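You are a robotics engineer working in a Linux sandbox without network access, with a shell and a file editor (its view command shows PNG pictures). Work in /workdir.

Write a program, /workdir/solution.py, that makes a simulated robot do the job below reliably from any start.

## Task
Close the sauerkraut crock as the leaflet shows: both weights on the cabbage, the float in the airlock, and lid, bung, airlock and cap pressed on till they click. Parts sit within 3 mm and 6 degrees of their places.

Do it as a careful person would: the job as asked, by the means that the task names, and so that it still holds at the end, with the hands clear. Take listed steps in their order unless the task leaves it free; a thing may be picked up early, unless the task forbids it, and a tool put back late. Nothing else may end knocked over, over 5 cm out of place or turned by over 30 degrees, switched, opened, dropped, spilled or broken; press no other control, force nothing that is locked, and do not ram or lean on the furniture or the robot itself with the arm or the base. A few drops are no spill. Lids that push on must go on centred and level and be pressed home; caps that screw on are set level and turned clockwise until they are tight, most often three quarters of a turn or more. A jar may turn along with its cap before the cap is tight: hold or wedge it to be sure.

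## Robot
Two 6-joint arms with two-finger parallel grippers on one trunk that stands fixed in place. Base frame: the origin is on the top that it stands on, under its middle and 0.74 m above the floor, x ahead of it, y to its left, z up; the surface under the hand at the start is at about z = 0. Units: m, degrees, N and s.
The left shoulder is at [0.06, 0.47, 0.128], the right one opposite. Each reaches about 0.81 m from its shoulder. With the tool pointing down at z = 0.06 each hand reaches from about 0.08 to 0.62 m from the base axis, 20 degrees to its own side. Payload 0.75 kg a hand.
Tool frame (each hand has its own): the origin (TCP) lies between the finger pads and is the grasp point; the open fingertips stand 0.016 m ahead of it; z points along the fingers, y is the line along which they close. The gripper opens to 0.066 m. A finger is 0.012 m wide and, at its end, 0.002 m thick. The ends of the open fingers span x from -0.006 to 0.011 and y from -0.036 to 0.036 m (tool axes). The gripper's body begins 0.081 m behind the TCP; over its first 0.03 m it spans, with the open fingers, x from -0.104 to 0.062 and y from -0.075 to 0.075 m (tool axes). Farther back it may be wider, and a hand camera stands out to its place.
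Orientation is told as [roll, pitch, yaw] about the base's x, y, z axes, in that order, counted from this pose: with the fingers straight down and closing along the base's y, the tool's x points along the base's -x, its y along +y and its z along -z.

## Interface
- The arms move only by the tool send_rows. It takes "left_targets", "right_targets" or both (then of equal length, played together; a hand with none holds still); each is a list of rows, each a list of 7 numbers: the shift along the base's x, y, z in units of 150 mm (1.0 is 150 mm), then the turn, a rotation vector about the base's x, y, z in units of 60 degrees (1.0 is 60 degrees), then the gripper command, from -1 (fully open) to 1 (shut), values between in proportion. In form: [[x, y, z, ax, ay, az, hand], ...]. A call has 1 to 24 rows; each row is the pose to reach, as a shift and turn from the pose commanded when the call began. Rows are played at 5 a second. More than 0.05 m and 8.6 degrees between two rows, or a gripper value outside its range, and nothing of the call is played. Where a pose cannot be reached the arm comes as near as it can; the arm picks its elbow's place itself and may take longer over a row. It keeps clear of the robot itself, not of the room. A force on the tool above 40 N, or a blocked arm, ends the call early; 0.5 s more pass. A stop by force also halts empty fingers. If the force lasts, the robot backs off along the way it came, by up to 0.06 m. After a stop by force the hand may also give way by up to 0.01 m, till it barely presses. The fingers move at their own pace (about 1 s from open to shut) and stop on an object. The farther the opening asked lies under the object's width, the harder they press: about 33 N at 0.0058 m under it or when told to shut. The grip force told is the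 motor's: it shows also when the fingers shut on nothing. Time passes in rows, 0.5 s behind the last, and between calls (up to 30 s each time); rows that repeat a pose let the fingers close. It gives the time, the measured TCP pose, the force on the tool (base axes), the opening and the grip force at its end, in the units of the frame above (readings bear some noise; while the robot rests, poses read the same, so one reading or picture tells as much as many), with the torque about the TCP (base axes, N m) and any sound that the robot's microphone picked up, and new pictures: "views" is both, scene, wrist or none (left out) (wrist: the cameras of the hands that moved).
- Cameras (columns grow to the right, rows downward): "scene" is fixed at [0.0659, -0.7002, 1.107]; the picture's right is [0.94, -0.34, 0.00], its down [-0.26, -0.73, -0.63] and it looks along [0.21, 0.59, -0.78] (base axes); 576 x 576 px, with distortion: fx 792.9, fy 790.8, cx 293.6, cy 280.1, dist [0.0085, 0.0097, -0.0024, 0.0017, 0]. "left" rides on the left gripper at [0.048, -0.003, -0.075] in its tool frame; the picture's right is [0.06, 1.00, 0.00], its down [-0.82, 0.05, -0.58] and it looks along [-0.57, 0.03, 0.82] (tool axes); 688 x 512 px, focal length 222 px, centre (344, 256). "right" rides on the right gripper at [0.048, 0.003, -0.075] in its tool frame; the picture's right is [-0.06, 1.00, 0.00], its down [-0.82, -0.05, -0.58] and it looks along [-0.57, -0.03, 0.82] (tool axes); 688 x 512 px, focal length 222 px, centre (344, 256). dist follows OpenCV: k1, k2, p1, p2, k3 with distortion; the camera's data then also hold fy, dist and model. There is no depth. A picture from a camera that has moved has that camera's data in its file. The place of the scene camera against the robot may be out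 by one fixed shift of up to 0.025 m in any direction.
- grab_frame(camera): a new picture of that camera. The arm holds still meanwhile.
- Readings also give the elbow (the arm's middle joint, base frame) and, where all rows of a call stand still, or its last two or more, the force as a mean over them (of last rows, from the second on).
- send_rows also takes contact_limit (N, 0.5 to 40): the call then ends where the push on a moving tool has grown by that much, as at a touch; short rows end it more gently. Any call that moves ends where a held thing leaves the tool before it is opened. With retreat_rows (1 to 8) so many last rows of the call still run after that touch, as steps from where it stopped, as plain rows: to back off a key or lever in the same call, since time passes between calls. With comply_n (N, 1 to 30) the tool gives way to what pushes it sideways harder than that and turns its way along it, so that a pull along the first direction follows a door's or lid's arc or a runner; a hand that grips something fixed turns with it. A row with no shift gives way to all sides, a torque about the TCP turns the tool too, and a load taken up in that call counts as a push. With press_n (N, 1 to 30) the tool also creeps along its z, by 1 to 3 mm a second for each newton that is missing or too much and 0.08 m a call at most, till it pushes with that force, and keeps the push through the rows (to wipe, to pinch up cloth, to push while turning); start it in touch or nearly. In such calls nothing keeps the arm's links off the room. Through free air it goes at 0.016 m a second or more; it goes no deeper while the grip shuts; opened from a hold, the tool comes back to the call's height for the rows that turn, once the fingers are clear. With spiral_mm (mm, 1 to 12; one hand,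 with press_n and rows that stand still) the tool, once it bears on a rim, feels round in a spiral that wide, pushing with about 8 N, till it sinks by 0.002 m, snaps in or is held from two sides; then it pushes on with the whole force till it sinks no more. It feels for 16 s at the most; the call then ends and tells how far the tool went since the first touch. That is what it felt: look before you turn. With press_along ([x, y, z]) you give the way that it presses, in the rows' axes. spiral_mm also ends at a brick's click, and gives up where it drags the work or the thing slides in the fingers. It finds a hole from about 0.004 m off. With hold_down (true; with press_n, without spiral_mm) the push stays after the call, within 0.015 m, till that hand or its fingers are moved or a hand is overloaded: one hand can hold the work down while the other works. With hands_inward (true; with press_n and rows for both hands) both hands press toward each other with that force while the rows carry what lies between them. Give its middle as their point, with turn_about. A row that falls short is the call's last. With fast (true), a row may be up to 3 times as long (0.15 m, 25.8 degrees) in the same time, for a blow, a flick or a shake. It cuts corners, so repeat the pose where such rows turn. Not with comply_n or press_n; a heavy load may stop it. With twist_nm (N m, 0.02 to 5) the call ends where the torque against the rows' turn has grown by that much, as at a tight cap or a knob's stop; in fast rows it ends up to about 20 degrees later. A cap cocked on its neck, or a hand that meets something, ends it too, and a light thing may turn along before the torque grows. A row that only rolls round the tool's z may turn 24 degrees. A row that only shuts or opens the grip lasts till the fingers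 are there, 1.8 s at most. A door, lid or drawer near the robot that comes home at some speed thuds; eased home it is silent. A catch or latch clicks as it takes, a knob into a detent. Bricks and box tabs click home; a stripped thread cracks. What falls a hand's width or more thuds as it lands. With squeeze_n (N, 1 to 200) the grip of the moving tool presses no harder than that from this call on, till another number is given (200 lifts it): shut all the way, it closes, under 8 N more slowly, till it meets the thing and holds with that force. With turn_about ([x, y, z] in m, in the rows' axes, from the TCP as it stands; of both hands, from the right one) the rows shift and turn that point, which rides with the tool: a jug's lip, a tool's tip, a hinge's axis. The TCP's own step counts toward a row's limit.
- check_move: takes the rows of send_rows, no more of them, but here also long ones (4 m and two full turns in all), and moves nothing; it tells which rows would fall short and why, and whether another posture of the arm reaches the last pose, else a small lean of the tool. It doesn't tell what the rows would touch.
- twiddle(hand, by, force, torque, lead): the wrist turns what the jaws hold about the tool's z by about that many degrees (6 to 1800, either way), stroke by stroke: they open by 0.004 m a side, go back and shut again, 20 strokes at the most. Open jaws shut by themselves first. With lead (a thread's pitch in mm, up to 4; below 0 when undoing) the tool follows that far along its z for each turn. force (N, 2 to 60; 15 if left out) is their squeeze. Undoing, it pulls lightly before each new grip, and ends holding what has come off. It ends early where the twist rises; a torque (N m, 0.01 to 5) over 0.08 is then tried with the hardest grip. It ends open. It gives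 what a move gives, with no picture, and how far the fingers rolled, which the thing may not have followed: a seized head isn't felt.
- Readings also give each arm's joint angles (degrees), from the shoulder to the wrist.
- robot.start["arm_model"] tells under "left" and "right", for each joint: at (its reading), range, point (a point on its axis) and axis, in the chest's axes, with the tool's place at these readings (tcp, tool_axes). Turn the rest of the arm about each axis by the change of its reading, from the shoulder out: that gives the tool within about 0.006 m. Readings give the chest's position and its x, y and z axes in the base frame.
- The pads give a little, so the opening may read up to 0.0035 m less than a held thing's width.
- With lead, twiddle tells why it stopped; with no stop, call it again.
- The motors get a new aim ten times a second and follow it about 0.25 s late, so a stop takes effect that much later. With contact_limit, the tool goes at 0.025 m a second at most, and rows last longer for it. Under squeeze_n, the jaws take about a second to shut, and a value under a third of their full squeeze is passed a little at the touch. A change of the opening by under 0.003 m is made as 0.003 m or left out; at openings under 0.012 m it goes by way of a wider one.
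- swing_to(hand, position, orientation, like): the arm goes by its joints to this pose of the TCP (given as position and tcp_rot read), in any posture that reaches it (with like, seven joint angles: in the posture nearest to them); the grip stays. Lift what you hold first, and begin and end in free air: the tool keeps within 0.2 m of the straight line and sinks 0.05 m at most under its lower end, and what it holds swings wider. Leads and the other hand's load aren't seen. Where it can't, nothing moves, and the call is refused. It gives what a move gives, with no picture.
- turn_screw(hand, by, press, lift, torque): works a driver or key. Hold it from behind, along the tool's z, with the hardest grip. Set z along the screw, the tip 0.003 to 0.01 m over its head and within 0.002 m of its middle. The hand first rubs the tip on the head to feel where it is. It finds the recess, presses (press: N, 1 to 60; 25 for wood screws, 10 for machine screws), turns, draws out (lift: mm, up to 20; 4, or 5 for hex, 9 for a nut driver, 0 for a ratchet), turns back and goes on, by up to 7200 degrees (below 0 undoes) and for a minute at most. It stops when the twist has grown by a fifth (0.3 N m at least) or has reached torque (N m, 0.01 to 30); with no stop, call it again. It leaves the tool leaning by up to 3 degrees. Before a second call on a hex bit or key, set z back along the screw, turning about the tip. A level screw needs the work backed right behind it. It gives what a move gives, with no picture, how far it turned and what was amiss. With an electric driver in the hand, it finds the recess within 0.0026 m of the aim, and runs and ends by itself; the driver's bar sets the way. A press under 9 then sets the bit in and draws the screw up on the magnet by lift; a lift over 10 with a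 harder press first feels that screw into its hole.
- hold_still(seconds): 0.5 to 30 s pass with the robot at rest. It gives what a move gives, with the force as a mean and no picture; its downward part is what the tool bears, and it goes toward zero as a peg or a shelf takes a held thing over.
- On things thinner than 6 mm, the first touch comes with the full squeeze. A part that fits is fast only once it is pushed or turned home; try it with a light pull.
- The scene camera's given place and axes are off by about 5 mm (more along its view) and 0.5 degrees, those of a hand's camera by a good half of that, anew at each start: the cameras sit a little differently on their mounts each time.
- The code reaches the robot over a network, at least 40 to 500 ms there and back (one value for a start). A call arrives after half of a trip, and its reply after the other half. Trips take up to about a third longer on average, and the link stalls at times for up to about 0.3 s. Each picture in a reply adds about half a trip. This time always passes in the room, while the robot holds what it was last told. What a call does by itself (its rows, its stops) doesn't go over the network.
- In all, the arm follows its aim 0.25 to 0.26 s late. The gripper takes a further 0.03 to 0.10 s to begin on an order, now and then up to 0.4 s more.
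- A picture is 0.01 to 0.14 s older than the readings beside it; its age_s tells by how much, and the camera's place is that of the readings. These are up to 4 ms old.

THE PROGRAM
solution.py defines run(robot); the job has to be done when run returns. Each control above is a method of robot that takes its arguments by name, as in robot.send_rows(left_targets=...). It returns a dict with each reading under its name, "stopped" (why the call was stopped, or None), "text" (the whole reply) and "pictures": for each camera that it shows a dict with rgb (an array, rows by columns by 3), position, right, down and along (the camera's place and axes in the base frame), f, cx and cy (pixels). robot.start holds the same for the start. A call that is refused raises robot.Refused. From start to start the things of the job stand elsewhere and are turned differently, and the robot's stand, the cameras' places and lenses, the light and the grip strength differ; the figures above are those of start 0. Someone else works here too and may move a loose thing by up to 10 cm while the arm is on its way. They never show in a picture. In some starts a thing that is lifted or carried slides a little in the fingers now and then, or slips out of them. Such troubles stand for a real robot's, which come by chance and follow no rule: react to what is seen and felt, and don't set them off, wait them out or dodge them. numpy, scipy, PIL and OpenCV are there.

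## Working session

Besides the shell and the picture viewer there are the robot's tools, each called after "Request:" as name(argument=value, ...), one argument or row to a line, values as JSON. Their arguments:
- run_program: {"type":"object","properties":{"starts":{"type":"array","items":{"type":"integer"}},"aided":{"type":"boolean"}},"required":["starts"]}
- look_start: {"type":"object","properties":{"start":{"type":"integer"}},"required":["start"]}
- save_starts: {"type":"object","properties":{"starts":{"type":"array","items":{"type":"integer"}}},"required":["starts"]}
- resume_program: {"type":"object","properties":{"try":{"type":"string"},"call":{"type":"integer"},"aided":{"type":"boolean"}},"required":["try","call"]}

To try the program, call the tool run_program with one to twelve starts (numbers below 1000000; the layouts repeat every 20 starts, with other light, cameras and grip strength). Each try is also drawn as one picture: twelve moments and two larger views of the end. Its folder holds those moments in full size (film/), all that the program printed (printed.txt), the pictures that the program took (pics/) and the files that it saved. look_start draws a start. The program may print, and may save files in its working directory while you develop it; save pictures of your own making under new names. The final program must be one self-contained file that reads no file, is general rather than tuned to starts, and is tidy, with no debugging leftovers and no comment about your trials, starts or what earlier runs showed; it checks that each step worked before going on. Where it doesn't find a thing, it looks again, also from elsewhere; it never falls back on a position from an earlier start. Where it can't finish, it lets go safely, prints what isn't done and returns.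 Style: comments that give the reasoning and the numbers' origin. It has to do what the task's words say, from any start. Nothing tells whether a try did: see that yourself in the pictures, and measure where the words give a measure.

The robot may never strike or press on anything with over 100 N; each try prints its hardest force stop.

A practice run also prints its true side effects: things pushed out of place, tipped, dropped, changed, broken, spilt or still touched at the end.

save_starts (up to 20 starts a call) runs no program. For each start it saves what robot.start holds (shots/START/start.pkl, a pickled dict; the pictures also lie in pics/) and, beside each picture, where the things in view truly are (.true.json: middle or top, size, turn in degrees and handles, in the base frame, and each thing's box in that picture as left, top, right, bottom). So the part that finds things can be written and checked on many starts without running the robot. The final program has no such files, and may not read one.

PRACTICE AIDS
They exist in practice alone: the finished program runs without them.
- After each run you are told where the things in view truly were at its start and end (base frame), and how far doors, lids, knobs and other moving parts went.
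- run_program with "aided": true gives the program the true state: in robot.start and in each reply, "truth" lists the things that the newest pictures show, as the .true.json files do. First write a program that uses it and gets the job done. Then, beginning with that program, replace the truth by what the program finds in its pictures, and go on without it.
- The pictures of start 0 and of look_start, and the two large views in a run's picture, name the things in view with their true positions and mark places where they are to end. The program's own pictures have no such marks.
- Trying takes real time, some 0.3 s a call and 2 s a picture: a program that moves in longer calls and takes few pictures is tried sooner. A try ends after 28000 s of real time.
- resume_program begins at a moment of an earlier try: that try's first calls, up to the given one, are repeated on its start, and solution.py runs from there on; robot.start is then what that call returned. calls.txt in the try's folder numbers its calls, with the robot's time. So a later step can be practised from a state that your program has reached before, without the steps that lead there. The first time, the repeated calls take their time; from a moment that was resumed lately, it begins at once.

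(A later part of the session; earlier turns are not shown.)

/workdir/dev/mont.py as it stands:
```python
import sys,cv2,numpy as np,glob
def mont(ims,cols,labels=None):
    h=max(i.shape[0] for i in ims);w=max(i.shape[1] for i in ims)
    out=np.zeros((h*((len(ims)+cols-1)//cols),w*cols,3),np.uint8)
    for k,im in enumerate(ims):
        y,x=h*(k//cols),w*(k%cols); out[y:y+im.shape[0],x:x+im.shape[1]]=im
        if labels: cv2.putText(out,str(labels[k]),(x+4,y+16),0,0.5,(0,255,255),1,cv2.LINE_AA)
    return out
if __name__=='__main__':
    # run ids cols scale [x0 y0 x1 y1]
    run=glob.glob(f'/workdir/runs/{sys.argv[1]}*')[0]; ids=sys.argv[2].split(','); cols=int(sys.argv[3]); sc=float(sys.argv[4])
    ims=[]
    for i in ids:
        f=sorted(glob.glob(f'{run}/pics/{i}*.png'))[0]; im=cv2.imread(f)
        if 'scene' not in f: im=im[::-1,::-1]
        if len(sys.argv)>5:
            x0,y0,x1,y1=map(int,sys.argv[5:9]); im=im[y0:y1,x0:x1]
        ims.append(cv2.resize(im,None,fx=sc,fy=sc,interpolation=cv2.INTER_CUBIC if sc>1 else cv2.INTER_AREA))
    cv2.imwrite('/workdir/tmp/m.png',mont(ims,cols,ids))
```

```bash
cd /workdir/dev; cat src/20_shapes.py; cat w_log.py
```

```text
# ---------------------------------------------------------------------------
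# The parts.  All sizes are in mm, measured by fitting these models to
# hand-camera pictures.  A part's frame has z up as it sits on the crock, with
# the origin under its axis.
# ---------------------------------------------------------------------------
def arc(radius, height, start=0.0, end=2 * np.pi):
    """Points along a level circle, and the step from each to the next."""
    count = int((end - start) / (2 * np.pi) * (24 + 900 * radius))
    step = (end - start) / count
    angle = start + (np.arange(count) + 0.5) * step
    points = np.c_[radius * np.cos(angle), radius * np.sin(angle), np.full(count, height)]
    return points, np.cross(Z, points) * step


def segment(start, end):
    """Points about 3 mm apart along a line, and the step from each to the next."""
    start, end = np.asarray(start, float), np.asarray(end, float)
    count = 2 + int(norm(end - start) / (3 * MM))
    step = (end - start) / count
    return start + (np.arange(count)[:, None] + 0.5) * step, np.tile(step, (count, 1))


def joined(curves):
    return tuple(np.vstack(each) for each in zip(*curves))


def box_distance(*beyond):
    """Signed distance to a box, from how far a point lies beyond it along each axis."""
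    outside = np.sqrt(sum(np.maximum(each, 0) ** 2 for each in beyond))
    return outside + np.minimum(np.maximum.reduce(beyond), 0)


class Turned:
    """A round part, made of tubes (inner radius, outer radius, bottom, top).

    rings are its circular edges (radius, height), barrels the walls whose
    outline shows (radius, bottom, top)."""
    round = True

    def __init__(self, name, colour, tubes, rings, barrels):
        self.name, self.colour = name, colour
        self.tubes = np.array(tubes, float) * MM
        self.rings = [arc(radius * MM, height * MM) for radius, height in rings]
        self.barrels = np.array(barrels, float) * MM
        self.pieces = [np.vstack([arc(outer, low)[0], arc(outer, high)[0]]) for _, outer, low, high in self.tubes]
        self.radius, self.height = self.tubes[:, 1].max(), self.tubes[:, 3].max()
        self.middle = Z * self.height / 2

    def edges(self, eye):
        curves = list(self.rings)
        for radius, low, high in self.barrels:
            spread = np.arccos(min(1.0, radius / max(norm(eye[:2]), MM)))
            for angle in np.arctan2(eye[1], eye[0]) + np.array([-spread, spread]):
                foot = radius * np.array([np.cos(angle), np.sin(angle), 0])
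                curves.append(segment(foot + Z * low, foot + Z * high))
        return joined(curves)

    def distance(self, points):
        r, z = np.hypot(points[..., 0], points[..., 1]), points[..., 2]
        return np.minimum.reduce([
            box_distance(np.maximum(r - outer, inner - r) if inner else r - outer, np.maximum(z - high, low - z))
            for inner, outer, low, high in self.tubes])

    def topped(self, other, height):
        """This shape with another one fast on its axis, at this height."""
        both = copy.copy(self)
        both.tubes = np.vstack([self.tubes, other.tubes + [0, 0, height, height]])
        both.barrels = np.vstack([self.barrels, other.barrels + [0, height, height]])
        both.rings = self.rings + [(points + Z * height, steps) for points, steps in other.rings]
        both.pieces = self.pieces + [piece + Z * height for piece in other.pieces]
        both.height = height + other.height
        both.middle = Z * both.height / 2
        return both


class HalfDisc:
    """A weight: half a disc on the +y side of its frame, with a bar along x to hold it by."""
    name, colour, round = "weight", "clay", False
    radius, flat, thickness, taper, height = 61.8 * MM, 1.5 * MM, 15 * MM, 1.2 * MM, 31 * MM
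    bar_length, bar_width, bar_y = 46 * MM, 12 * MM, 26.3 * MM
    middle = np.array([0, bar_y, thickness / 2])

    def __init__(self):
        curves = []
        for inset, height in ((self.taper, 0), (0, self.thickness)):
            radius, flat = self.radius - inset, self.flat + inset
            cut = np.arcsin(flat / radius)
            curves += [arc(radius, height, cut, np.pi - cut), segment([-radius, flat, height], [radius, flat, height])]
        self.points, self.steps = joined(curves)
        bar = itertools.product(np.array([-0.5, 0.5]) * self.bar_length,
                                np.array([-0.5, 0.5]) * self.bar_width + self.bar_y, (self.thickness, self.height))
        self.pieces = [self.points, np.array(list(bar))]

    def edges(self, eye):
        """The disc's outline only: soft shadows blur the bar's edges and those between two faces."""
        outwards = np.cross(self.steps, Z) / norm(self.steps, axis=1, keepdims=True) - Z * self.taper / self.thickness
        wall_shows = ((eye - self.points) * outwards).sum(1) > 0
        face_shows = (eye[2] > self.points[:, 2]) == (self.points[:, 2] > 0)
        return self.points[wall_shows != face_shows], self.steps[wall_shows != face_shows]

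    def distance(self, points):
        x, y, z = np.moveaxis(points, -1, 0)
        inset = self.taper * np.clip(1 - z / self.thickness, 0, 1)
        disc = box_distance(np.hypot(x, y) - self.radius + inset, self.flat + inset - y,
                            np.maximum(z - self.thickness, -z))
        bar = box_distance(abs(x) - self.bar_length / 2, abs(y - self.bar_y) - self.bar_width / 2,
                           np.maximum(z - self.height, -z))
        return np.minimum(disc, bar)


class Fingers:
    """The straight edges of the open fingers, in the tool frame."""
    round = False
    LINES = [(-0.0027, 0.0003, 0.012), (-0.02, 0.0051, -0.035),
             (0.0098, 0.0022, 0.012), (0.0153, 0.0143, -0.015),
             (-0.001, 0.0, FINGER_TIP), (0.0085, 0.0, FINGER_TIP)]

    def __init__(self, gap):
        self.curves = joined([segment(*ends) for finger in on_fingers(self.LINES, gap)
                              for ends in finger.reshape(-1, 2, 3)])

    def edges(self, eye):
        return self.curves


RIM, CABBAGE = 135 * MM, 98 * MM
CROCK = Turned("crock", "green", tubes=[(64, 78, 124.6, 135), (64, 74, 8, 130), (0, 74, 8, 98), (0, 71, 0, 20)],
               rings=[(78, 135.1), (63.9, 135.1), (78, 124.6), (64, 98), (74.1, 112.8), (74.1, 108.2), (74.1, 8)],
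               barrels=[(74.1, 25, 100)])
WEIGHT = HalfDisc()
LID = Turned("lid", "wood", tubes=[(14, 78, 8, 20), (14, 23, 10, 36), (14, 63, 0, 18)],
             rings=[(78, 20.1), (78, 8), (23, 36), (14, 36.1), (23, 20.1)], barrels=[(23, 22, 35)])
BUNG = Turned("bung", "black", tubes=[(6, 18, 14, 26), (6, 12.5, 0, 24)],
              rings=[(17.5, 25.8), (17.9, 14.2), (6, 26), (12.2, 0.3)], barrels=[(17.9, 15, 25)])
CUP = Turned("airlock", "pale", tubes=[(15.7, 18.5, 22, 77), (0, 18.5, 22, 25), (0, 4.7, 0, 24)],
             rings=[(18.3, 77), (18.3, 22), (3.2, 0.2)], barrels=[(18.3, 24, 75), (4.7, 5, 20)])
BARREL = Z * CUP.tubes[0, 2:].mean()  # the middle of the airlock's wide part
FLOAT = Turned("float", "amber", tubes=[(0, 11.3, 0, 35.8)],
               rings=[(10.6, 35.8), (11.2, 0.3)], barrels=[(11.3, 2, 34)])
CAP = Turned("cap", "red", tubes=[(0, 21.8, 0, 15.8)],
             rings=[(21.6, 15.1), (21.6, 0.4)], barrels=[(21.6, 2, 14)])


def resting(shape, tipped):
    """The part on the table, its middle over the origin, tipped about y by this angle."""
    pose = turn(1, tipped) @ shift(-shape.middle)
    return raised(pose, -carry(pose, np.vstack(shape.pieces))[:, 2].min())


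# How each part can lie.  The first way is the usual one; the others follow a fall.
# On its side the bung may rest on its flange alone, or tip onto the end of its cone.
UPRIGHT, LYING, UPSIDE_DOWN = 0.0, np.pi / 2, np.pi
RESTS = {shape: [resting(shape, angle) for angle in angles] for shape, angles in {
    CROCK: [UPRIGHT], WEIGHT: [UPRIGHT], LID: [UPRIGHT], BUNG: [UPRIGHT, UPSIDE_DOWN, LYING, 68 * DEG],
    CUP: [LYING, UPSIDE_DOWN], FLOAT: [UPRIGHT, UPSIDE_DOWN, LYING], CAP: [UPRIGHT, UPSIDE_DOWN, LYING]}.items()}
# These have the same outline either way up; only trying them on tells which end is open.
ALIKE_AT_BOTH_ENDS = (FLOAT, CAP)


def lies(pose):
    return abs(pose[2, 2]) < 0.7


def upturned(pose):
    return pose[2, 2] < -0.7


def end_for_end(pose, pivot):
    """The pose turned over about a point of the part."""
    return pose @ shift(pivot) @ turn(0, np.pi) @ shift(-pivot)


def yaw_of(pose):
    """The way that a lying part's axis points, or else its x axis."""
    return np.arctan2(*pose[1::-1, 2 if lies(pose) else 0])


def levelled(shape, pose, rests):
    """The nearest of these ways of resting, slid and turned on its floor to where the pose is."""
    middle = carry(pose, shape.middle)
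    rest = min(rests, key=lambda rest: abs(lean_of(rest) - lean_of(pose))
               + 10 * abs(carry(rest, shape.middle)[2] - middle[2]))
    return (shift(middle * [1, 1, 0]) @ turn(2, yaw_of(pose) - yaw_of(rest))
            @ shift(carry(rest, shape.middle) * [-1, -1, 0]) @ rest)

import pickle, time, traceback, builtins, sys
_LOG=open('detail.txt','w')
def print(*a):
    builtins.print(*a,file=_LOG,flush=True)
    s=' '.join(map(str,a))
    if not s.startswith((' ','[','==','survey')): builtins.print(s[:110] if 'Traceback' not in s else s)
np.set_printoptions(precision=1,suppress=True,linewidth=200)
NM={CROCK:'sauerkraut crock',WEIGHT:'crock weight',LID:'crock lid',BUNG:'rubber bung',CUP:'airlock cup',FLOAT:'airlock float',CAP:'airlock cap'}
def centre(shape,pose): return carry(pose,[0,.0315,.0153]) if shape is WEIGHT else carry(pose,shape.middle)
class Rec:
    def __init__(s,robot):
        s.r=robot;s.start=robot.start;s.Refused=robot.Refused;s.log=[];s.truth=[];s.last=robot.start;s.rec('start',{},robot.start)
    def rec(s,name,kw,rep):
        d={k:v for k,v in rep.items() if k!='pictures'}
        d['pictures']={c:dict(p) for c,p in rep.get('pictures',{}).items()}
        for c,p in d['pictures'].items(): p['rgb']=cv2.imencode('.png',np.ascontiguousarray(p['rgb'][...,::-1]),[cv2.IMWRITE_PNG_COMPRESSION,1])[1]
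        s.log.append((name,kw,d))
        if 'time_s' in rep: s.last=rep
        if rep.get('truth') and d['pictures']:
            names={t['name'] for t in rep['truth']};s.truth=rep['truth']+[t for t in s.truth if t['name'] not in names]
        ex=[l for l in rep['text'].split('\n') if name!='grab_frame' and name!='start' and not l.startswith(('left_','right_','time_s','chest','left joints','right joints','truth','stops so far','head pan','stopped in'))]
        if ex or rep.get('stopped'): print(f'  [{len(s.log)-1}] {name}:',rep.get('stopped'),ex)
    def __getattr__(s,name):
        def f(**kw):
            rep=getattr(s.r,name)(**kw);s.rec(name,kw,rep);return rep
        return f
    def err(s,shape,pose):
        if shape.name=='crock': shape=CROCK
        c=centre(shape,pose);T=[t for t in s.truth if t['name']==NM[shape]]
        if not T: return ''
        t=min(T,key=lambda t:norm(c-t['centre']));return f"err{(c-t['centre'])*1e3} tilt {lean_of(pose)/DEG:.1f}/{t['tilt']}"
    def save(s): pickle.dump(s.log,open('log.pkl','wb'))
def fmt(tw): return f'{tw[:3]*1e3}mm {tw[3:]/DEG}deg'
_look=Job.look
def look(self,arm,*wanted):
    before=arm.in_hand;R=self.robot
    try: return _look(self,arm,*wanted)
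    finally:
        s=f'[{len(R.log)-1}] t{R.last["time_s"]:.0f} look {arm.side[0]} gap {arm.gap*1e3:.1f}'
        for p in wanted: s+=f' | {p.shape.name} {R.err(p.shape,p.pose)} sup {LAST.get(p) and round(LAST[p].support,2)}'
        if arm.load: s+=f' | held {arm.load.shape.name} {R.err(arm.load.shape,arm.tool@arm.in_hand)} sup {self._sup:.2f} slid {fmt(to_twist(inv(before)@arm.in_hand))}'
        print(s)
Job.look=look
LAST={}
_take=Job.take
def take(self,plan):
    print('== take',plan.part.shape.name,plan.arm.side,'ENDS'*(plan.hold is BY_ENDS),round(plan.cost,1),'lean',round(lean_of(plan.part.pose@plan.grasp@TOOL_DOWN)/DEG),'at',np.round(plan.part.middle*1e3),'to',np.round(plan.goal[:3,3]*1e3));_take(self,plan)
Job.take=take
_sits=Job.sits
def sits(self,part,step,w):
    r=_sits(self,part,step,w)
    if part.pose[2,3]>.05: print('   sits',part.shape.name,r,fmt(between(self.on_axis(step.seat),part.pose)))
    return r
Job.sits=sits
_refit=Job.refit_load
def refit(self,arm,view):
    self._sup=0;_refit(self,arm,view);p=view.tool@arm.in_hand;r=fit(view,arm.load.shape,p,belief(p,p,.1*MM,.1*DEG),[]);self._sup=r.support if r else 0
Job.refit_load=refit
_glide=Arm.glide
def glide(self,tool,*a,**k):
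    _glide(self,tool,*a,**k)
    if norm(between(tool,self.tool)[:3])>.008: print(f'   glide miss {fmt(between(tool,self.tool))} F{self.force}')
Arm.glide=glide
_lower=Arm.lower
def lower(self,tool,spot,*a,**k):
    n=len(self.robot.log);tr=[];_s=self.send
    def send(*aa,**kk):
        r=_s(*aa,**kk);tr.append(between(tool@shift(spot),self.tool@shift(spot))[:3]*1e3);return r
    self.send=send;m0=between(tool@shift(spot),self.tool@shift(spot))
    try: r=_lower(self,tool,spot,*a,**k)
    finally: del self.send
    print(f'   lower {r*1e3:.1f} from {m0[:3]*1e3} via',*tr,f'ang {between(tool,self.tool)[3:]/DEG} F{self.force}');return r
Arm.lower=lower
_press=Arm.press
def press(self,spot,*a,**k):
    t0=self.tool@shift(spot);_s=self.send
    def send(*aa,**kk):
        r=_s(*aa,**kk);print(f'     press {fmt(between(t0,self.tool@shift(spot)))} F{self.force} gap {self.gap*1e3:.1f}');return r
    self.send=send
    try: return _press(self,spot,*a,**k)
    finally: del self.send
Arm.press=press
def report(job):
    for p in job.world.parts: print('  ',p.shape.name,np.round(p.middle*1e3),len(p.sightings),job.robot.err(p.shape,p.pose))
    e=job.world.errors;sd=np.sqrt(np.diag(job.world.covariance))
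    for s in SIDES:
        i=UNKNOWNS[s];print('  ',s,'dq',np.round(e[i][:6]/DEG,2).tolist(),'sd',np.round(sd[i][:6]/DEG,2).tolist(),'mount',fmt(e[i][6:12]),'base',e[i][12:]*1e3,round(job.world.seat_support[s],2))
STATES={}
_update=World.update
def update(self,view,parts):
    r=_update(self,view,parts);LAST.update(r)
    if hasattr(view,'call'): STATES[view.call]=dict(side=view.side,pose=view.pose,tool=view.tool,gap=view.gap,masked=np.packbits(view.masked),things=[(p.shape.name+(str(round(p.shape.height*1e3)) if p.shape.name=='crock' else ''),p.pose,r.get(p) and (r[p].support,r[p].seen)) for p in self.parts],carried=[(s.name,p) for s,p in view.carried])
    return r
World.update=update
_view_of=Job.view_of
def view_of(self,arm,picture):
    v=_view_of(self,arm,picture);v.call=(len(self.robot.log)-1,arm.side);return v
Job.view_of=view_of
_save=Rec.save
def save(s): _save(s);pickle.dump(STATES,open('states.pkl','wb'))
Rec.save=save

_survey=Job.survey
def survey(self):
    t=time.process_time();_survey(self);print('survey cpu',round(time.process_time()-t),self.robot.last['time_s']);report(self)
Job.survey=survey
_relocate=Job.relocate
def relocate(self,part,pose):
    print('   relocate',part.shape.name,fmt(between(part.pose,pose)));_relocate(self,part,pose)
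Job.relocate=relocate
_search=Job.search
def search(self,*a,**k):
    n=len(self.robot.log);p=_search(self,*a,**k);print(f'   found [{n}..{len(self.robot.log)-1}]',p.shape.name,'level' if p.level else 'askew',np.round(p.middle*1e3),self.robot.err(p.shape,p.pose));return p
Job.search=search
_push=Job.push_home
def push_home(self,part,step):
    print('== push',part.shape.name);builtins.print('push',part.shape.name);_push(self,part,step)
Job.push_home=push_home
_aside=Job.set_aside
def set_aside(self,arm,places):
    print('== aside',arm.load.shape.name);builtins.print('aside',arm.load.shape.name);_aside(self,arm,places)
Job.set_aside=set_aside
_insert=Job.insert
def insert(self,arm,step,goal):
    t=goal@inv(arm.in_hand);print('== insert',step.shape.name,'at',round(goal[2,3]*1e3,1),'q',np.round(self.world.joints(arm.side,t)[0]/DEG),'lean',round(lean_of(t@TOOL_DOWN)/DEG));_insert(self,arm,step,goal)
Job.insert=insert
SNAPS=open('snaps.pkl','wb')
def snapshot(job):
    import io
    names={id(v):k for k,v in globals().items() if isinstance(v,(Turned,HalfDisc)) or k in('FOUND','NUDGED','ASKEW')};names[id(job.robot)]='robot'
    class P(pickle.Pickler):
        def persistent_id(s,o): return names.get(id(o))
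    b=io.BytesIO()
    P(b).dump(dict(world=vars(job.world)|dict(parts=[vars(p) for p in job.world.parts],past=[],cell_shades={},room=job.world.room.astype(np.float32)),arms=[{k:(vars(v) if k=='load' and v else v) for k,v in vars(a).items() if k not in('world',)} for a in job.arms],
        crock=job.world.parts.index(job.crock) if job.crock in job.world.parts else None,fitted=[job.world.parts.index(p) if p in job.world.parts else None for p in job.fitted],shunned=job.planner.shunned))
    return b.getvalue()
_attempt=Job.attempt
def attempt(self,step,tries):
    sh=self.crock.shape;self.crock.shape=CROCK
    try: pickle.dump((len(self.robot.log)-1,snapshot(self)),SNAPS);SNAPS.flush()
    except Exception as e: print('   snapshot',repr(e))
    self.crock.shape=sh;return _attempt(self,step,tries)
Job.attempt=attempt
_run=run
def run(robot):
    R=Rec(robot)
    try:
        _run(R);print('END MB',__import__('resource').getrusage(0).ru_maxrss//1024,'cpu',round(time.process_time()),'t',R.last['time_s'],'calls',len(R.log))
    except Exception: print(traceback.format_exc())
    finally: R.save()
```

```bash
cd /workdir/dev; cat src/30_vision.py
```

```text
# ---------------------------------------------------------------------------
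# Seeing.  Colour proposes a part; its model's edges, fitted to the picture,
# tell whether it is one and where it is, to a fraction of a pixel.
# ---------------------------------------------------------------------------
# Colours as ranges of log(R/G), log(G/B) and log brightness, each less the
# table's, which takes out the camera's colour cast and exposure.
COLOURS = {"table": ((-0.045, 0.055), (-0.075, 0.08), (-0.75, 0.45)),
           "green": ((-0.25, -0.055), (0.0, 0.5), (-0.7, 1)),
           "wood": ((0.055, 0.17), (0.07, 0.45), (-0.6, 1)),
           "clay": ((0.17, 0.46), (-0.05, 0.42), (-1.6, 0.3)),
           "amber": ((0.05, 0.5), (0.5, 4), (-1.5, 1)),
           "red": ((0.42, 3), (-0.5, 0.45), (-2, 0.5)),
           "black": ((-0.3, 0.1), (-0.5, 0.1), (-4, -0.62)),
           "pale": ((-0.4, -0.04), (-0.6, -0.07), (-0.45, 1.5))}
# The outline of a finger and its carriage, as (x, outwards from the pad, z).
FINGER_HULL = [(-0.002, 0, 0.0165), (0.0098, 0, 0.0165), (0.0155, 0.0145, -0.015), (-0.029, 0.007, -0.06),
               (0.031, 0.006, -0.057), (0.031, 0.027, -0.055), (-0.025, 0.007, -0.082), (-0.025, 0.03, -0.082),
               (0.02, 0.007, -0.074), (0.02, 0.03, -0.074)]

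# pose is the best guess; unbiased is what the picture alone says, as sure as its
# information matrix; support is the share of the edge points in sight (seen) that fit.
Fit = namedtuple("Fit", "pose unbiased information support seen")


class View:
    """One picture of a hand camera.  pose is the camera's, by the latest calibration."""

    def __init__(self, side, picture, gap):
        self.side, self.gap = side, gap
        self.rgb = np.ascontiguousarray(picture["rgb"])
        self.focal = picture["f"]
        self.centre = np.array([picture["cx"], picture["cy"]]) - 0.5
        self.size = np.array(self.rgb.shape[1::-1])
        self.pose = axes_pose(np.array([picture[key] for key in ("right", "down", "along")]).T, picture["position"])
        self.read_tool = self.pose @ inv(CAMERA_MOUNT[side])
        self.q = inverse(side, self.read_tool)[0]
        self.tool = self.read_tool
        self.tint = np.zeros(3, np.float32)
        self.masked = np.zeros(self.rgb.shape[:2], bool)
        self.carried = []  # (shape, pose) of what the hands hold

    def mask_robot(self, centres, radii):
        """Leave out this hand's fingers, and the balls that fill the other arm."""
        mask = self.silhouette(on_fingers(FINGER_HULL, self.gap), self.tool).astype(np.uint8)
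        mask[-50:] = 1  # the rail that the fingers run on
        for pixel, depth, radius in zip(*self.project(centres), radii):
            if depth > 1.5 * radius and norm(pixel - self.centre) < 600:
                cv2.circle(mask, pixel.astype(int), int(1.3 * self.focal * radius / depth), 1, -1)
        self.masked = cv2.dilate(mask, np.ones((7, 7))) > 0

    def project(self, points, pose=np.eye(4)):
        """Pixels and depths of points given in the frame at this pose."""
        local = carry(inv(self.pose) @ pose, points)
        return local[..., :2] / np.maximum(local[..., 2:], 2 * MM) * self.focal + self.centre, local[..., 2]

    def rays(self, pixels):
        flat = (np.asarray(pixels, float) - self.centre) / self.focal
        return np.concatenate([flat, np.ones(flat.shape[:-1] + (1,))], -1) @ self.pose[:3, :3].T

    def on_level(self, pixels, height):
        """Where the rays through these pixels meet a level plane (far off, if they don't)."""
        rays = self.rays(pixels)
        return self.pose[:3, 3] + rays * ((height - self.pose[2, 3]) / np.minimum(rays[..., 2:], -0.02))

    def sample(self, layer, pixels, outside):
        """Values of a picture-sized array at these pixels."""
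        index = np.rint(pixels).astype(int)
        inside = ((index >= 3) & (index < self.size - 3)).all(-1)
        index = np.clip(index, 0, self.size - 1)
        values = layer[index[..., 1], index[..., 0]]
        values[~inside] = outside
        return values

    def shades(self):
        """The picture in the terms of COLOURS, and where its green is at the ceiling."""
        smooth = cv2.GaussianBlur(self.rgb.astype(np.float32), (0, 0), 1.0)
        red, green, blue = np.moveaxis(np.log(smooth + 4), -1, 0)
        return np.dstack([red - green, green - blue, (red + green + blue) / 3]), smooth[..., 1] > 247

    def coloured(self, colour):
        low, high = np.array(COLOURS[colour]).T + self.tint
        shades, glare = self.shades()
        if colour in ("wood", "amber"):
            # Strong light cuts off their red wherever they outshine the table, and in glare their green too.
            low = low - 0.3 * np.dstack([glare | (shades[..., 2] > self.tint[2]), glare, 0 * glare])
        return ((shades >= low) & (shades <= high)).all(-1) & ~self.masked

    def silhouette(self, pieces, pose):
        mask = np.zeros(self.rgb.shape[:2], np.uint8)
        for piece in pieces:
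            pixels, depth = self.project(piece, pose)
            if (depth > 0).sum() > 2:
                corners = np.rint(np.clip(pixels[depth > 0], -4000, 4000) * 8).astype(np.int32)
                cv2.fillConvexPoly(mask, cv2.convexHull(corners), 1, shift=3)
        return mask > 0

    def hidden(self, points, things):
        """Which of these points lie behind one of the things, given as (shape, pose)."""
        rays = self.pose[:3, 3] - points
        length = norm(rays, axis=1, keepdims=True)
        steps = np.r_[np.arange(0.7, 10, 1.0), np.arange(10, 330, 3.0)] * MM
        samples = points[:, None] + (rays / length)[:, None] * np.minimum(steps, length)[..., None]
        hidden = np.zeros(len(points), bool)
        for shape, pose in things:
            local = carry(inv(pose), samples)
            near = (abs(local - shape.middle) < max(shape.radius, shape.height / 2) + 2 * MM).all(-1)
            hidden[np.nonzero(near)[0][shape.distance(local[near]) < -0.35 * MM]] = True
        return hidden

    def visible_edges(self, shape, pose, others):
        """Model points in sight, their pixels and their steps along the edge in pixels."""
        points, steps = shape.edges(carry(inv(pose), self.pose[:3, 3]))
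        pixels, depth = self.project(points, pose)
        # The camera is between the fingers, so they never hide what is held between them.
        aside = abs(carry(inv(self.tool) @ pose, points)[:, 1] - FINGER_MIDDLE[1])
        held = (aside < self.gap / 2 + 2 * MM) & (depth < 0.14)
        framed = (depth > 0.02) & (abs(pixels - self.centre) < self.centre - 3).all(1)
        keep = framed & (held | ~self.sample(self.masked, pixels, True))
        if others is not None:
            keep[keep] = ~self.hidden(carry(pose, points[keep]), [(shape, pose), *others])
        along = self.project(points + steps * 0.01, pose)[0] - pixels
        return points[keep], pixels[keep], along[keep] * 100

    def in_sight(self, shape, pose, others):
        """The length of a thing's edges that shows, in pixels."""
        return norm(self.visible_edges(shape, pose, others)[2], axis=1).sum()

    def profiles(self, pixels, tangents, reach):
        """Offsets across each edge, half a pixel apart, and the colour contrast at each."""
        normals = tangents[:, ::-1] * [-1, 1]
        offsets = np.arange(-reach - 3, reach + 3.1, 0.5)
        total = 0
        for along in (-1, 0, 1):
            at = (pixels + along * tangents)[:, None] + offsets[:, None] * normals[:, None]
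            total = total + cv2.remap(self.rgb, at.astype(np.float32), None, cv2.INTER_LINEAR,
                                      borderMode=cv2.BORDER_REPLICATE).astype(np.float32)
        return offsets, norm(ndimage.gaussian_filter1d(total / 3, 1.2, axis=1, order=1), axis=2) * 2

    def nearest_edges(self, pixels, tangents, reach):
        """Offset to the best edge across each model point, and whether it stands out of the grain."""
        offsets, contrast = self.profiles(pixels, tangents, reach)
        middle = contrast[:, 1:-1]
        peak = (middle >= contrast[:, 2:]) & (middle > contrast[:, :-2]) & (abs(offsets[1:-1]) <= reach)
        merit = np.minimum(middle, 25) * peak * np.exp(-0.5 * (offsets[1:-1] / (0.6 * reach)) ** 2)
        best, rows = merit.argmax(1) + 1, np.arange(len(pixels))
        before, top, after = (contrast[rows, best + k] for k in (-1, 0, 1))
        vertex = 0.25 * (before - after) / np.minimum(before - 2 * top + after, -1e-6)
        return offsets[best] + np.clip(vertex, -0.5, 0.5), (top > 5) & peak[rows, best - 1]

    def best_slide(self, pixels, tangents, reach):
        """The shift of the whole model that lays it on the most contrast, as offsets across its edges."""
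        offsets, contrast = self.profiles(pixels, tangents, reach)
        contrast = ndimage.gaussian_filter1d(np.minimum(contrast, 15), 1.5, axis=1)
        grid = np.arange(-reach, reach + 0.1, 1.0)
        slides = np.stack(np.meshgrid(grid, grid), -1).reshape(-1, 2)
        slides = slides[norm(slides, axis=1) <= reach]
        across = slides @ (tangents[:, ::-1] * [-1, 1]).T
        merit = contrast[np.arange(len(pixels)), np.rint((across - offsets[0]) * 2).astype(int)].mean(1)
        return across[(merit * (1 - 0.15 * (norm(slides, axis=1) / reach) ** 2)).argmax()]


def belief(pose, frame, shifts, turns):
    """Information matrix, in the part's frame, for these spreads along the axes of another frame."""
    local = inv(frame) @ pose
    change = np.kron(np.eye(2), local[:3, :3])
    change[:3, 3:] = np.cross(local[:3, 3], local[:3, :3].T).T
    return change.T @ np.diag(1 / np.r_[np.ones(3) * shifts, np.ones(3) * turns] ** 2) @ change


VAGUE = belief(np.eye(4), np.eye(4), 0.02, 10 * DEG)


def fit(view, shape, guess, prior, others=(), slide=0):
    """The pose near the guess at which the shape's edges lie on the picture's; None if out of sight.

    slide is how many pixels the guess may be off.  others are the things that may hide the shape."""
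    pose = guess
    for reach in ([slide] if slide else []) + [5, 3.5, 2.5, 2]:
        points, pixels, steps = view.visible_edges(shape, pose, others)
        if len(points) < 12:
            return None
        spacing = norm(steps, axis=1) + 1e-9
        tangents = steps / spacing[:, None]
        if slide:
            offsets, found = view.best_slide(pixels, tangents, int(reach)), np.ones(len(points), bool)
            slide, reach = 0, 1000
        else:
            offsets, found = view.nearest_edges(pixels, tangents, reach)
        normals = tangents[:, ::-1] * [-1, 1]
        targets = pixels + offsets[:, None] * normals
        # An edge is placed to about 0.4 px; points under 3 px apart share that error.
        share = np.minimum(spacing / 3, 1)
        for _ in range(3):
            pixels, depth = view.project(points, pose)
            misses = ((pixels - targets) * normals).sum(1)
            pull = np.c_[normals * view.focal, -(normals * (pixels - view.centre)).sum(1)] / depth[:, None]
            pull = pull @ view.pose[:3, :3].T @ pose[:3, :3]
            rows = np.c_[pull, np.cross(points, pull) * [1, 1, not shape.round]]
            weights = found * share / 0.4**2 / (1 + (misses / (reach / 4)) ** 2)
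            information = rows.T @ (rows * weights[:, None])
            gradient = rows.T @ (weights * misses)
            unbiased = pose @ from_twist(-np.linalg.solve(information + VAGUE, gradient))
            pose = pose @ from_twist(-np.linalg.solve(information + prior,
                                                      gradient + prior @ to_twist(inv(guess) @ pose)))
    return Fit(pose, unbiased, information, np.average(found & (abs(misses) < 1), weights=share), share.sum())


def painted(view, shape, pose):
    """Where a part's own colour should show.  For the crock that is the cabbage seen through its mouth."""
    if shape is CROCK:
        mouth, cabbage = (view.silhouette([arc(64 * MM, height)[0]], pose) for height in (RIM, CABBAGE))
        return mouth & cabbage & ~view.masked
    return view.silhouette(shape.pieces, pose) & ~view.masked


def centred(view, shape, pose, pixel, height):
    """The pose slid sideways until the middle of what shows of it, at about this height, is at the pixel."""
    moments = cv2.moments(painted(view, shape, pose).astype(np.uint8))
    if not moments["m00"]:
        return pose
    middle = np.array([moments["m10"], moments["m01"]]) / moments["m00"]
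    return shift((view.on_level(pixel, height) - view.on_level(middle, height)) * [1, 1, 0]) @ pose


def stem_evidence(view, pose):
    """Pale points less other points where the airlock's stem would stick out, if it lay at this pose."""
    pixels = view.project(np.outer(np.arange(4, 19) * MM, Z), pose)[0]
    covered = cv2.dilate(view.silhouette(CUP.pieces[:1], pose).astype(np.uint8), np.ones((5, 5))) > 0
    free = ~view.sample(covered | view.masked, pixels, True)
    return (2 * view.sample(view.coloured(CUP.colour), pixels, False) - 1)[free].sum()


def overlap(first, second):
    return np.count_nonzero(first & second) / max(np.count_nonzero(first | second), 1)


def on_table(points):
    """Within the arms' reach and ahead of the robot."""
    return (points[..., 0] > -0.02) & (points[..., 0] < 0.85) & (abs(points[..., 1]) < 0.66)


def detect(view, shape, rests, others, slack):
    """The parts of this shape that the picture shows, as (merit, Fit), the best first.

    slack is how far the camera may be from its calibrated pose, as (shift, turn)."""
    mask = view.coloured(shape.colour)
    if shape is CROCK:
        mask |= view.coloured(WEIGHT.colour)  # the weights may cover the cabbage
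    mask = cv2.morphologyEx(mask.astype(np.uint8), cv2.MORPH_CLOSE, np.ones((3, 3)))
    _, labels, stats, centroids = cv2.connectedComponentsWithStats(mask)
    finds = []
    for label in np.flatnonzero(stats[1:, cv2.CC_STAT_AREA] > 50) + 1:
        blob = ndimage.binary_fill_holes(labels == label) if shape in (LID, CUP, BUNG) else labels == label
        tries = []
        for rest in rests:
            height = (RIM + CABBAGE) / 2 if shape is CROCK else carry(rest, shape.middle)[2]
            place = view.on_level(centroids[label], height) * [1, 1, 0]
            if not on_table(place) or norm(place - view.pose[:3, 3]) > 0.62:
                continue
            if not 0.3 < blob.sum() / max(painted(view, shape, shift(place) @ rest).sum(), 1) < 2:
                continue
            yaws = [0] if shape.round and abs(rest[2, 2]) > 0.99 else np.arange(0, 360, 12) * DEG
            poses = [centred(view, shape, pose, centroids[label], height)
                     for pose in shift(place) @ turn(2, yaws) @ rest]
            merits = np.array([overlap(blob, painted(view, shape, pose)) for pose in poses])
            # The best turn and its opposite: an outline hardly tells them apart.
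            tries += [poses[(merits.argmax() + k) % len(yaws)] for k in {0, len(yaws) // 2}
                      if merits.max() > 0.4]
        results = []
        for guess in tries:
            prior = belief(guess, shift(carry(guess, shape.middle)), (0.03, 0.03, slack[0]), (slack[1], slack[1], 0.3))
            result = fit(view, shape, guess, prior, others, slide=4 + 0.2 * np.sqrt(blob.sum()))
            if result and result.seen > 12:
                match = overlap(blob, painted(view, shape, result.pose))
                if match > 0.62 and result.support > 0.5:
                    results.append((match + result.support, result))
        if results:
            finds.append(max(results, key=lambda each: each[0]))
    return sorted(finds, key=lambda each: -each[0])
```

```bash
cd /workdir; ls runs | tail -50; ls runs/038_start501 runs/038_start501/film; ls runs/038_start501/pics | head -100 | tr '\n' ' '; cat dev/y5.py; cat dev/y7.py
```

```text
034_start454
034_start457
035_start440
036_start460
036_start461
036_start463
036_start465
036_start466
036_start468
036_start470
036_start472
036_start473
036_start474
036_start477
036_start479
037_start468
037_start474
038_start500
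038_start501
038_start502
038_start503
038_start504
038_start505
038_start506
038_start507
038_start508
038_start509
038_start510
038_start511
039_start500
S00
S01
S02
S03
S04
S05
S06
S07
S08
S09
S10
S11
S12
S13
S14
S15
S16
S17
S18
S19
runs/038_start501:
calls.txt
film
film.png
pics
printed.txt
solution.py

runs/038_start501/film:
00_0s.png
01_32s.png
02_55s.png
03_100s.png
04_129s.png
05_162s.png
06_201s.png
07_251s.png
08_312s.png
09_414s.png
10_511s.png
11_599s.png
000_left.json 000_left.png 000_right.json 000_right.png 000_scene.json 000_scene.png 005_left.json 005_left.png 009_left.json 009_left.png 013_left.json 013_left.png 016_left.json 016_left.png 020_left.json 020_left.png 023_left.json 023_left.png 026_right.json 026_right.png 030_right.json 030_right.png 034_right.json 034_right.png 037_right.json 037_right.png 041_right.json 041_right.png 044_right.json 044_right.png 048_left.json 048_left.png 055_left.json 055_left.png 057_left.json 057_left.png 061_left.json 061_left.png 063_left.json 063_left.png 073_left.json 073_left.png 075_left.json 075_left.png 078_left.json 078_left.png 085_left.json 085_left.png 101_left.json 101_left.png 104_left.json 104_left.png 106_left.json 106_left.png 114_left.json 114_left.png 116_left.json 116_left.png 122_left.json 122_left.png 129_left.json 129_left.png 145_left.json 145_left.png 151_right.json 151_right.png 153_right.json 153_right.png 163_right.json 163_right.png 165_right.json 165_right.png 169_right.json 169_right.png 171_right.json 171_right.png 177_right.json 177_right.png 197_right.json 197_right.png 203_left.json 203_left.png 205_left.json 205_left.png 212_left.json 212_left.png 215_left.json 215_left.png 219_left.json 219_left.png 227_left.json 227_left.png 244_left.json 244_left.png 249_right.json 249_right.png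 251_right.json 251_right.png 258_right.json 258_right.png import sys,cv2,glob,numpy as np
from mont import mont
d=glob.glob(f'/workdir/runs/{sys.argv[1]}*')[0];ids=sys.argv[2].split(',');sc=float(sys.argv[4]);ims=[]
for i in ids:
    im=cv2.imread(glob.glob(f'{d}/pics/{int(i):03d}_*.png')[0])[::-1,::-1]
    if len(sys.argv)>5: x0,y0,x1,y1=map(int,sys.argv[5:9]);im=im[y0:y1,x0:x1]
    ims.append(cv2.resize(im,None,fx=sc,fy=sc,interpolation=cv2.INTER_CUBIC))
cv2.imwrite('/workdir/tmp/m.png',mont(ims,int(sys.argv[3]),ids))
import glob,re,numpy as np,pickle,os
np.set_printoptions(precision=2,suppress=True,linewidth=200)
R={}
for f in sorted(glob.glob('/workdir/runs/0[23]*/detail.txt')):
    run=f.split('/')[3]
    if '034_' in f or run[:3]<'028' or not os.path.exists(f[:-10]+'states.pkl'): continue
    S=pickle.load(open(f[:-10]+'states.pkl','rb'))
    for blk in open(f).read().split('== ')[1:]:
        if not blk.startswith('insert'): continue
        n=blk.split()[1];lean=int(re.search(r'lean (\d+)',blk)[1])
        M=re.findall(r'\[(\d+)\] t\d+ look (.) gap (\S+) \| crock err\[(.*?)\].*?held \w+ err\[(.*?)\] tilt (\S+)/(\d+) sup (\S+)',blk)
        if len(M)<2: continue
        m=M[1];st=[v for k,v in S.items() if k[0]==int(m[0])][0];across=st['tool'][:3,1]*[1,1,0];along=np.cross(across,[0,0,1])
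        e=np.array(m[4].split(),float)-np.array(m[3].split(),float)
        low=re.findall(r'lower (\S+) from.*?\[([^\[]*?)\] ang \[(.*?)\]',blk)
        R.setdefault(n,[]).append((e@along,e@across,e[2],lean,m[1]=='l',len(M)-1,float(m[2]),float(m[7]),run,np.degrees(np.arcsin(-st['pose'][2,2])),along@st['pose'][:3,2]))
for n,r in R.items():
    A=np.array([x[:8] for x in r],float)
    for side in (0,1):
        B=A[A[:,4]==side]
        if len(B): print(n,'rl'[side],len(B),'mean',B[:,:3].mean(0),'sd',B[:,:3].std(0),'max',abs(B[:,:3]).max(0),'slope vs lean/30',np.polyfit(B[:,3]/30,B[:,0],1))
for x in sorted(R['cap'],key=lambda x:x[3]): print(np.array(x[:8],float),x[8],round(x[9]),round(x[10],1))
```

```bash
cd /workdir/dev; cat src/40_world.py
```

```text
# ---------------------------------------------------------------------------
# What is known of the room.  The readings are off by degrees, mostly through
# fixed zero errors of the joints, so these errors and the parts' places are
# solved for together, from all sightings at once.
# ---------------------------------------------------------------------------
# Spreads of an arm's unknowns: six joint zeros, the camera's seat, the shoulder's place.
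ARM_SPREAD = np.r_[np.array([0.6, 0.6, 0.6, 3, 3, 3]) * DEG, [1.5 * MM] * 3, [0.4 * DEG] * 3, [2 * MM] * 3]
UNKNOWNS = {"left": np.arange(15), "right": np.arange(15, 30)}
# What that model leaves unexplained in a sighting.
SIGHTING_FLOOR = np.diag(np.repeat([0.3 * MM, 0.1 * DEG], 3) ** 2)
# Pixels by which blur moves a whole outline in or out, so that the part seems nearer or farther.
BLUR = 0.3
# How far a part may be from where it was found or put: (shifts, turns) along the base's axes.
FOUND = ((0.03, 0.03, 0.3 * MM), (0.2 * DEG, 0.2 * DEG, 20 * DEG))
NUDGED = ((4 * MM, 4 * MM, 0.3 * MM), (0.2 * DEG, 0.2 * DEG, 5 * DEG))
ASKEW = ((4 * MM, 4 * MM, 6 * MM), (6 * DEG, 6 * DEG, 6 * DEG))
# Share of a model's edge points that have to lie on edges of the picture.
GOOD_SUPPORT = 0.6
CELL = 0.01
TABLE = np.moveaxis(np.mgrid[-0.1:0.9:CELL, -0.75:0.75:CELL, 0:1], 0, -1)[:, :, 0]
# The arms' stands reach this far to the sides; beyond them there may be a wall.
SIDE_ROOM = 0.585
LEVELS = np.arange(CELL / 2, 0.4, CELL)
JAR_HEIGHT = 0.17  # of the tallest glass on the table
# How much the table's shades vary with its grain and the light.
SHADE_SPREAD = np.array([0.03, 0.05, 0.4])


def convincing(result):
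    return result is not None and result.seen > 12 and result.support > GOOD_SUPPORT


class Part:
    """A thing of the job, with the sightings of it since it last moved."""

    def __init__(self, shape, pose, spread):
        self.shape = shape
        self.restart(pose, spread)

    def restart(self, pose, spread):
        self.pose = self.anchor = pose
        self.level = spread is not ASKEW  # whether it is known to lie flat
        self.prior = belief(pose, shift(self.middle), *spread)
        self.sightings = []

    @property
    def middle(self):
        return carry(self.pose, self.shape.middle)


class World:
    def __init__(self):
        self.parts = []
        self.past = []  # earlier places of parts, whose sightings still calibrate the arms
        self.errors = np.zeros(30)
        self.covariance = np.diag(np.tile(ARM_SPREAD, 2) ** 2)
        self.seat = dict(CAMERA_MOUNT)  # each camera against its own fingers
        self.seat_support = dict.fromkeys(SIDES, 0.0)
        self.tints = {side: [] for side in SIDES}
        self.cell_shades = {}  # for each view that went into the map
        self.bare = np.zeros(TABLE.shape[:2], bool)
        self.room = np.ones(self.bare.shape + LEVELS.shape)
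        self.walls = -SIDE_ROOM, SIDE_ROOM

    def flange(self, side, q):
        errors = self.errors[UNKNOWNS[side]]
        return shift(errors[12:]) @ forward(side, q + errors[:6])

    def camera(self, side, q):
        return self.flange(side, q) @ from_twist(self.errors[UNKNOWNS[side]][6:12]) @ self.seat[side]

    def tool(self, side, q):
        """Where the fingers' frame truly is at these readings."""
        return self.camera(side, q) @ inv(self.seat[side])

    def joints(self, side, tool):
        """The readings at which the fingers' frame is at these poses, and the arm's span there."""
        errors = self.errors[UNKNOWNS[side]]
        q, span = inverse(side, shift(-errors[12:]) @ tool @ inv(from_twist(errors[6:12])), FULL_REACH - 0.02)
        return q - errors[:6], span

    def balls(self, side, q, gap):
        return arm_balls(side, q + self.errors[UNKNOWNS[side]][:6], gap)

    def levers(self, side, q, pose):
        """How each of the arm's unknowns moves what it sees at this pose, in that pose's axes."""
        point, flange = pose[..., :3, 3], self.flange(side, q)
        axes = flange[..., :3, :3]
        swung = np.cross(axes, (point - flange[..., :3, 3])[..., None], axis=-2)
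        joints = jacobian(side, q + self.errors[UNKNOWNS[side]][:6], point)
        shifts = np.concatenate([joints[..., :3, :], axes, swung, np.eye(3) + 0 * axes], -1)
        turns = np.concatenate([joints[..., 3:, :], 0 * axes, axes, 0 * axes], -1)
        back = np.swapaxes(pose[..., :3, :3], -1, -2)
        return np.concatenate([back @ shifts, back @ turns], -2)

    def solve(self):
        """Least squares over all sightings, with less and less weight on those that disagree."""
        parts = self.parts + self.past
        own = 30 + np.arange(6 * len(parts)).reshape(-1, 6)
        for tolerance in (1e5, 1e3, 100, 25, 25):
            normal = np.zeros((30 + own.size,) * 2)
            gradient = np.r_[self.errors / np.tile(ARM_SPREAD, 2) ** 2, np.zeros(own.size)]
            normal[:30, :30] = np.diag(np.tile(ARM_SPREAD, 2) ** -2)
            for part, index in zip(parts, own):
                normal[np.ix_(index, index)] = part.prior
                gradient[index] = part.prior @ to_twist(inv(part.anchor) @ part.pose)
            for side in SIDES:
                records = [(index, part.pose, *sighting[1:]) for part, index in zip(parts, own)
                           for sighting in part.sightings if sighting[0] == side]
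                if not records:
                    continue
                index, pose, q, seen, weight = map(np.array, zip(*records))
                miss = to_twist(inv(pose) @ self.camera(side, q) @ seen)
                weight = weight / (1 + np.einsum("ni,nij,nj->n", miss, weight, miss) / tolerance)[:, None, None]
                rows = np.zeros((len(miss), 6, len(gradient)))
                rows[:, :, UNKNOWNS[side]] = self.levers(side, q, pose)
                rows[np.arange(len(miss))[:, None], np.arange(6), index] = -1
                weighted = (weight @ rows).reshape(-1, len(gradient))
                normal += rows.reshape(weighted.shape).T @ weighted
                gradient += weighted.T @ miss.ravel()
            self.covariance = inv(normal)
            step = -self.covariance @ gradient
            self.errors += step[:30]
            for part, index in zip(parts, own):
                part.pose = part.pose @ from_twist(step[index])

    def calibrated(self, side):
        """Whether enough sightings agree: a whole look round tells the forearm's roll to about 0.03 degrees."""
        roll = UNKNOWNS[side][3]
        return np.sqrt(self.covariance[roll, roll]) < 0.08 * DEG

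    def doubt(self, side, q, part):
        """Covariance of where the part should appear to this camera, in the part's axes."""
        index = np.r_[UNKNOWNS[side], 30 + 6 * self.parts.index(part) + np.arange(6)]
        rows = np.c_[self.levers(side, q, part.pose), -np.eye(6)]
        return rows @ self.covariance[np.ix_(index, index)] @ rows.T

    def add(self, part):
        self.parts.append(part)
        self.solve()
        return part

    def remove(self, part):
        """The part is in a hand now, or gone."""
        if len(part.sightings) > 1:
            self.past.append(copy.copy(part))
        self.parts.remove(part)
        self.solve()

    def move(self, part, pose, spread):
        self.remove(part)
        part.restart(pose, spread)
        self.add(part)

    def record(self, view, part, result):
        seen = inv(view.pose) @ result.unbiased
        ray = part.shape.middle - inv(seen)[:3, 3]
        farther = np.r_[ray * BLUR * norm(ray) / (view.focal * part.shape.radius), 0, 0, 0]
        floor = SIGHTING_FLOOR + np.outer(farther, farther)
        weight = np.linalg.solve(np.eye(6) + result.information @ floor, result.information)
        part.sightings.append((view.side, view.q, seen, weight))

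    def aim(self, view):
        view.pose, view.tool = self.camera(view.side, view.q), self.tool(view.side, view.q)
        if self.tints[view.side]:
            view.tint = np.median(self.tints[view.side], axis=0)

    def find_fingers(self, view):
        """Seat the camera against the open fingers; it may be off by up to 9 mm, most along its view."""
        self.aim(view)
        guesses = view.pose @ inv(CAMERA_MOUNT[view.side]) @ shift(
            np.array(list(itertools.product((-4, 0, 4), (-4, 0, 4), (-7, -2, 2, 7)))) * MM)
        results = [fit(view, Fingers(view.gap), guess, belief(guess, guess, 4 * MM, 0.3 * DEG), None, slide=8)
                   for guess in guesses]
        best = max(filter(None, results), key=lambda result: result.support, default=None)
        if best and best.support > max(0.8, self.seat_support[view.side]):
            self.seat[view.side], self.seat_support[view.side] = inv(best.pose) @ view.pose, best.support
        self.aim(view)

    def learn_tint(self, view):
        """The table's colour: the commonest one in the space that the arms work in."""
        pixels, depth = view.project(TABLE[20:65, 25:125].reshape(-1, 3))
        pixels = pixels[(depth > 0) & ~view.sample(view.masked, pixels, True)]
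        shades = view.shades()[0][tuple(np.rint(pixels).astype(int).T[::-1])]
        if len(shades) > 300:
            tint = np.median(shades, axis=0)
            for _ in range(4):
                tint = np.average(shades, 0, np.exp(-norm((shades - tint) / SHADE_SPREAD, axis=1) ** 2) + 1e-9)
            self.tints[view.side].append(tint)

    def things(self, view, but=None):
        """All that may hide a part in this view, as (shape, pose)."""
        return [(part.shape, part.pose) for part in self.parts if part is not but] + view.carried

    def track(self, view, part, spread=None):
        """Fit a part where it is believed to be, or within a further spread of that; None if it isn't there."""
        doubt = self.doubt(view.side, view.q, part) + 6 * SIGHTING_FLOOR
        if spread:
            doubt += inv(belief(part.pose, shift(part.middle), *spread))
        slide = 2.5 * np.sqrt(np.linalg.eigvalsh(doubt[:3, :3])[-1]) * view.focal / norm(part.middle - view.pose[:3, 3])
        others = self.things(view, but=part)
        near = fit(view, part.shape, part.pose, inv(doubt), others, 3)
        far = fit(view, part.shape, part.pose, inv(doubt), others, min(slide, 25)) if slide > 5 else None
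        # A shadow's border can pass for an edge, so a fit farther off has to be clearly better.
        if convincing(far) and not (convincing(near) and near.support > far.support - 0.05):
            return far
        return near if convincing(near) else None

    def update(self, view, parts):
        """Record those of the parts that show where they are believed to be, and return their fits."""
        results = {part: self.track(view, part) for part in parts}
        for part, result in results.items():
            if result:
                self.record(view, part, result)
        self.solve()
        self.aim(view)
        return results

    def check_stem(self, views, part):
        """But for its stem a lying airlock looks the same either way round.  Returns whether it had to be turned."""
        turned = end_for_end(part.pose, BARREL)
        wrong = sum(stem_evidence(view, turned) - stem_evidence(view, part.pose) for view in views) > 3
        if wrong:
            part.restart(turned, NUDGED)
            self.solve()
        return wrong

    def discover(self, views, shape, rests, askew=False):
        """Places where these views show such a part, other than the known ones; the best attested first.

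        Each is a list of (merit, view, Fit), again the best first."""
        finds = []
        for view in views:
            self.aim(view)
            tilt = np.sqrt(np.trace(self.covariance[np.ix_(*[UNKNOWNS[view.side][3:5]] * 2)]))
            slack = (0.012, 12 * DEG) if askew else (2 * MM + 0.2 * tilt, 0.5 * DEG + tilt)
            results = detect(view, shape, rests, self.things(view), slack)
            finds += [(merit, view, result) for merit, result in results]
        places = []
        for find in sorted(finds, key=lambda each: -each[0]):
            middle = carry(find[2].pose, shape.middle)
            if self.room_at(middle * [1, 1, 0]) < -shape.radius - CELL:
                continue  # a picture on the leaflet, say
            if middle[2] > CABBAGE and any(norm((part.middle - middle)[:2]) > CROCK.radius
                                           for part in self.parts if part.shape.name == CROCK.name):
                continue  # only the crock could hold it up so high
            if any(part.shape.distance(carry(inv(part.pose), middle)) < -3 * MM
                   or (part.shape is shape and norm(part.middle - middle) < 0.025) for part in self.parts):
                continue
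            for place in places:
                if norm(carry(place[0][2].pose, shape.middle) - middle) < 0.02 + 0.4 * shape.radius:
                    place.append(find)
                    break
            else:
                places.append([find])
        # A merit of 2 is a perfect match; look-alikes get about 1.3.
        return sorted(places, key=lambda place: -sum(max(merit - 1.3, 0.01) ** 2 for merit, _, _ in place))

    def map_table(self, views):
        """Work out the room over the table, from how often each of its cells shows the table's colour."""
        for view in views:
            self.aim(view)
            pixels = view.project(TABLE)[0]
            self.cell_shades[view] = view.sample(cv2.blur(view.shades()[0], (3, 3)), pixels, 0) - view.tint
        # The parts are left out of the earlier pictures too: one that is found late mustn't stay an obstacle.
        for view, shades in self.cell_shades.items():
            pixels, depth = view.project(TABLE)
            covered = view.masked.copy()
            for shape, pose in self.things(view):
                covered |= view.silhouette(shape.pieces, pose)
            covered = cv2.dilate(covered.astype(np.uint8), np.ones((9, 9))) > 0
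            shades[(depth < 0.05) | view.sample(covered, pixels, True)] = np.nan
        shades = np.ma.masked_invalid(list(self.cell_shades.values()))
        low, high = np.array(COLOURS["table"]).T
        share = ((shades > low) & (shades < high)).all(-1).mean(0).filled(np.nan)
        # Clear glass makes the table behind it a little greener and darker.
        red, green, light = np.moveaxis(np.ma.median(shades, axis=0).filled(0), -1, 0)
        glass = ndimage.binary_opening((green - red > 0.045) & (light < -0.2), np.ones((3, 3)))
        self.bare = (share > 0.3) & ~glass
        self.find_walls(shades)
        taken = ndimage.binary_opening((share <= 0.3) | glass, np.ones((2, 2)))
        patches = ndimage.label(taken)[0]
        # A tall thing hides much table behind it, so a small patch is a low thing (3 cm).
        # A large one is shaped like the leaflet: it rises 2 in 1 from the front, and its sides are nearly upright.
        large = taken & (np.bincount(patches.ravel())[patches] > 100)
        large = ndimage.minimum_filter(ndimage.maximum_filter(large, 5), 5)
        heights = 0.03 * (taken | large) + ndimage.distance_transform_edt(large, sampling=(2 * CELL, 14 * CELL))
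        heights = np.maximum(heights, JAR_HEIGHT * glass)
        solid = LEVELS < heights[..., None]
        if solid.any():
            outside, inside = (ndimage.distance_transform_edt(each) - 0.5 for each in (~solid, solid))
            self.room = np.where(solid, -inside, outside) * CELL

    def find_walls(self, shades):
        """A wall may have the table's colour, so one is assumed at each of the table's side edges.

        Such an edge shows as a step in the shades that all views agree on, all along the table."""
        steps = np.ma.median((shades[:, 30:65, 2:] - shades[:, 30:65, :-2]) / SHADE_SPREAD, axis=(0, 1))
        steps, places = norm(steps.filled(0), axis=1), TABLE[0, 1:-1, 1]
        edges = [out * places[np.argmax(steps * (out * places > SIDE_ROOM - 0.03))] for out in (-1, 1)]
        self.walls = np.maximum(edges, SIDE_ROOM) * [-1, 1]

    def room_at(self, points):
        """How far points are from the things that are no parts of the job."""
        index = np.moveaxis((points - TABLE[0, 0] - Z * LEVELS[0]) / CELL, -1, 0)
        room = ndimage.map_coordinates(self.room, index.reshape(3, -1), order=1, mode="nearest")
        return room.reshape(index.shape[1:])
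```

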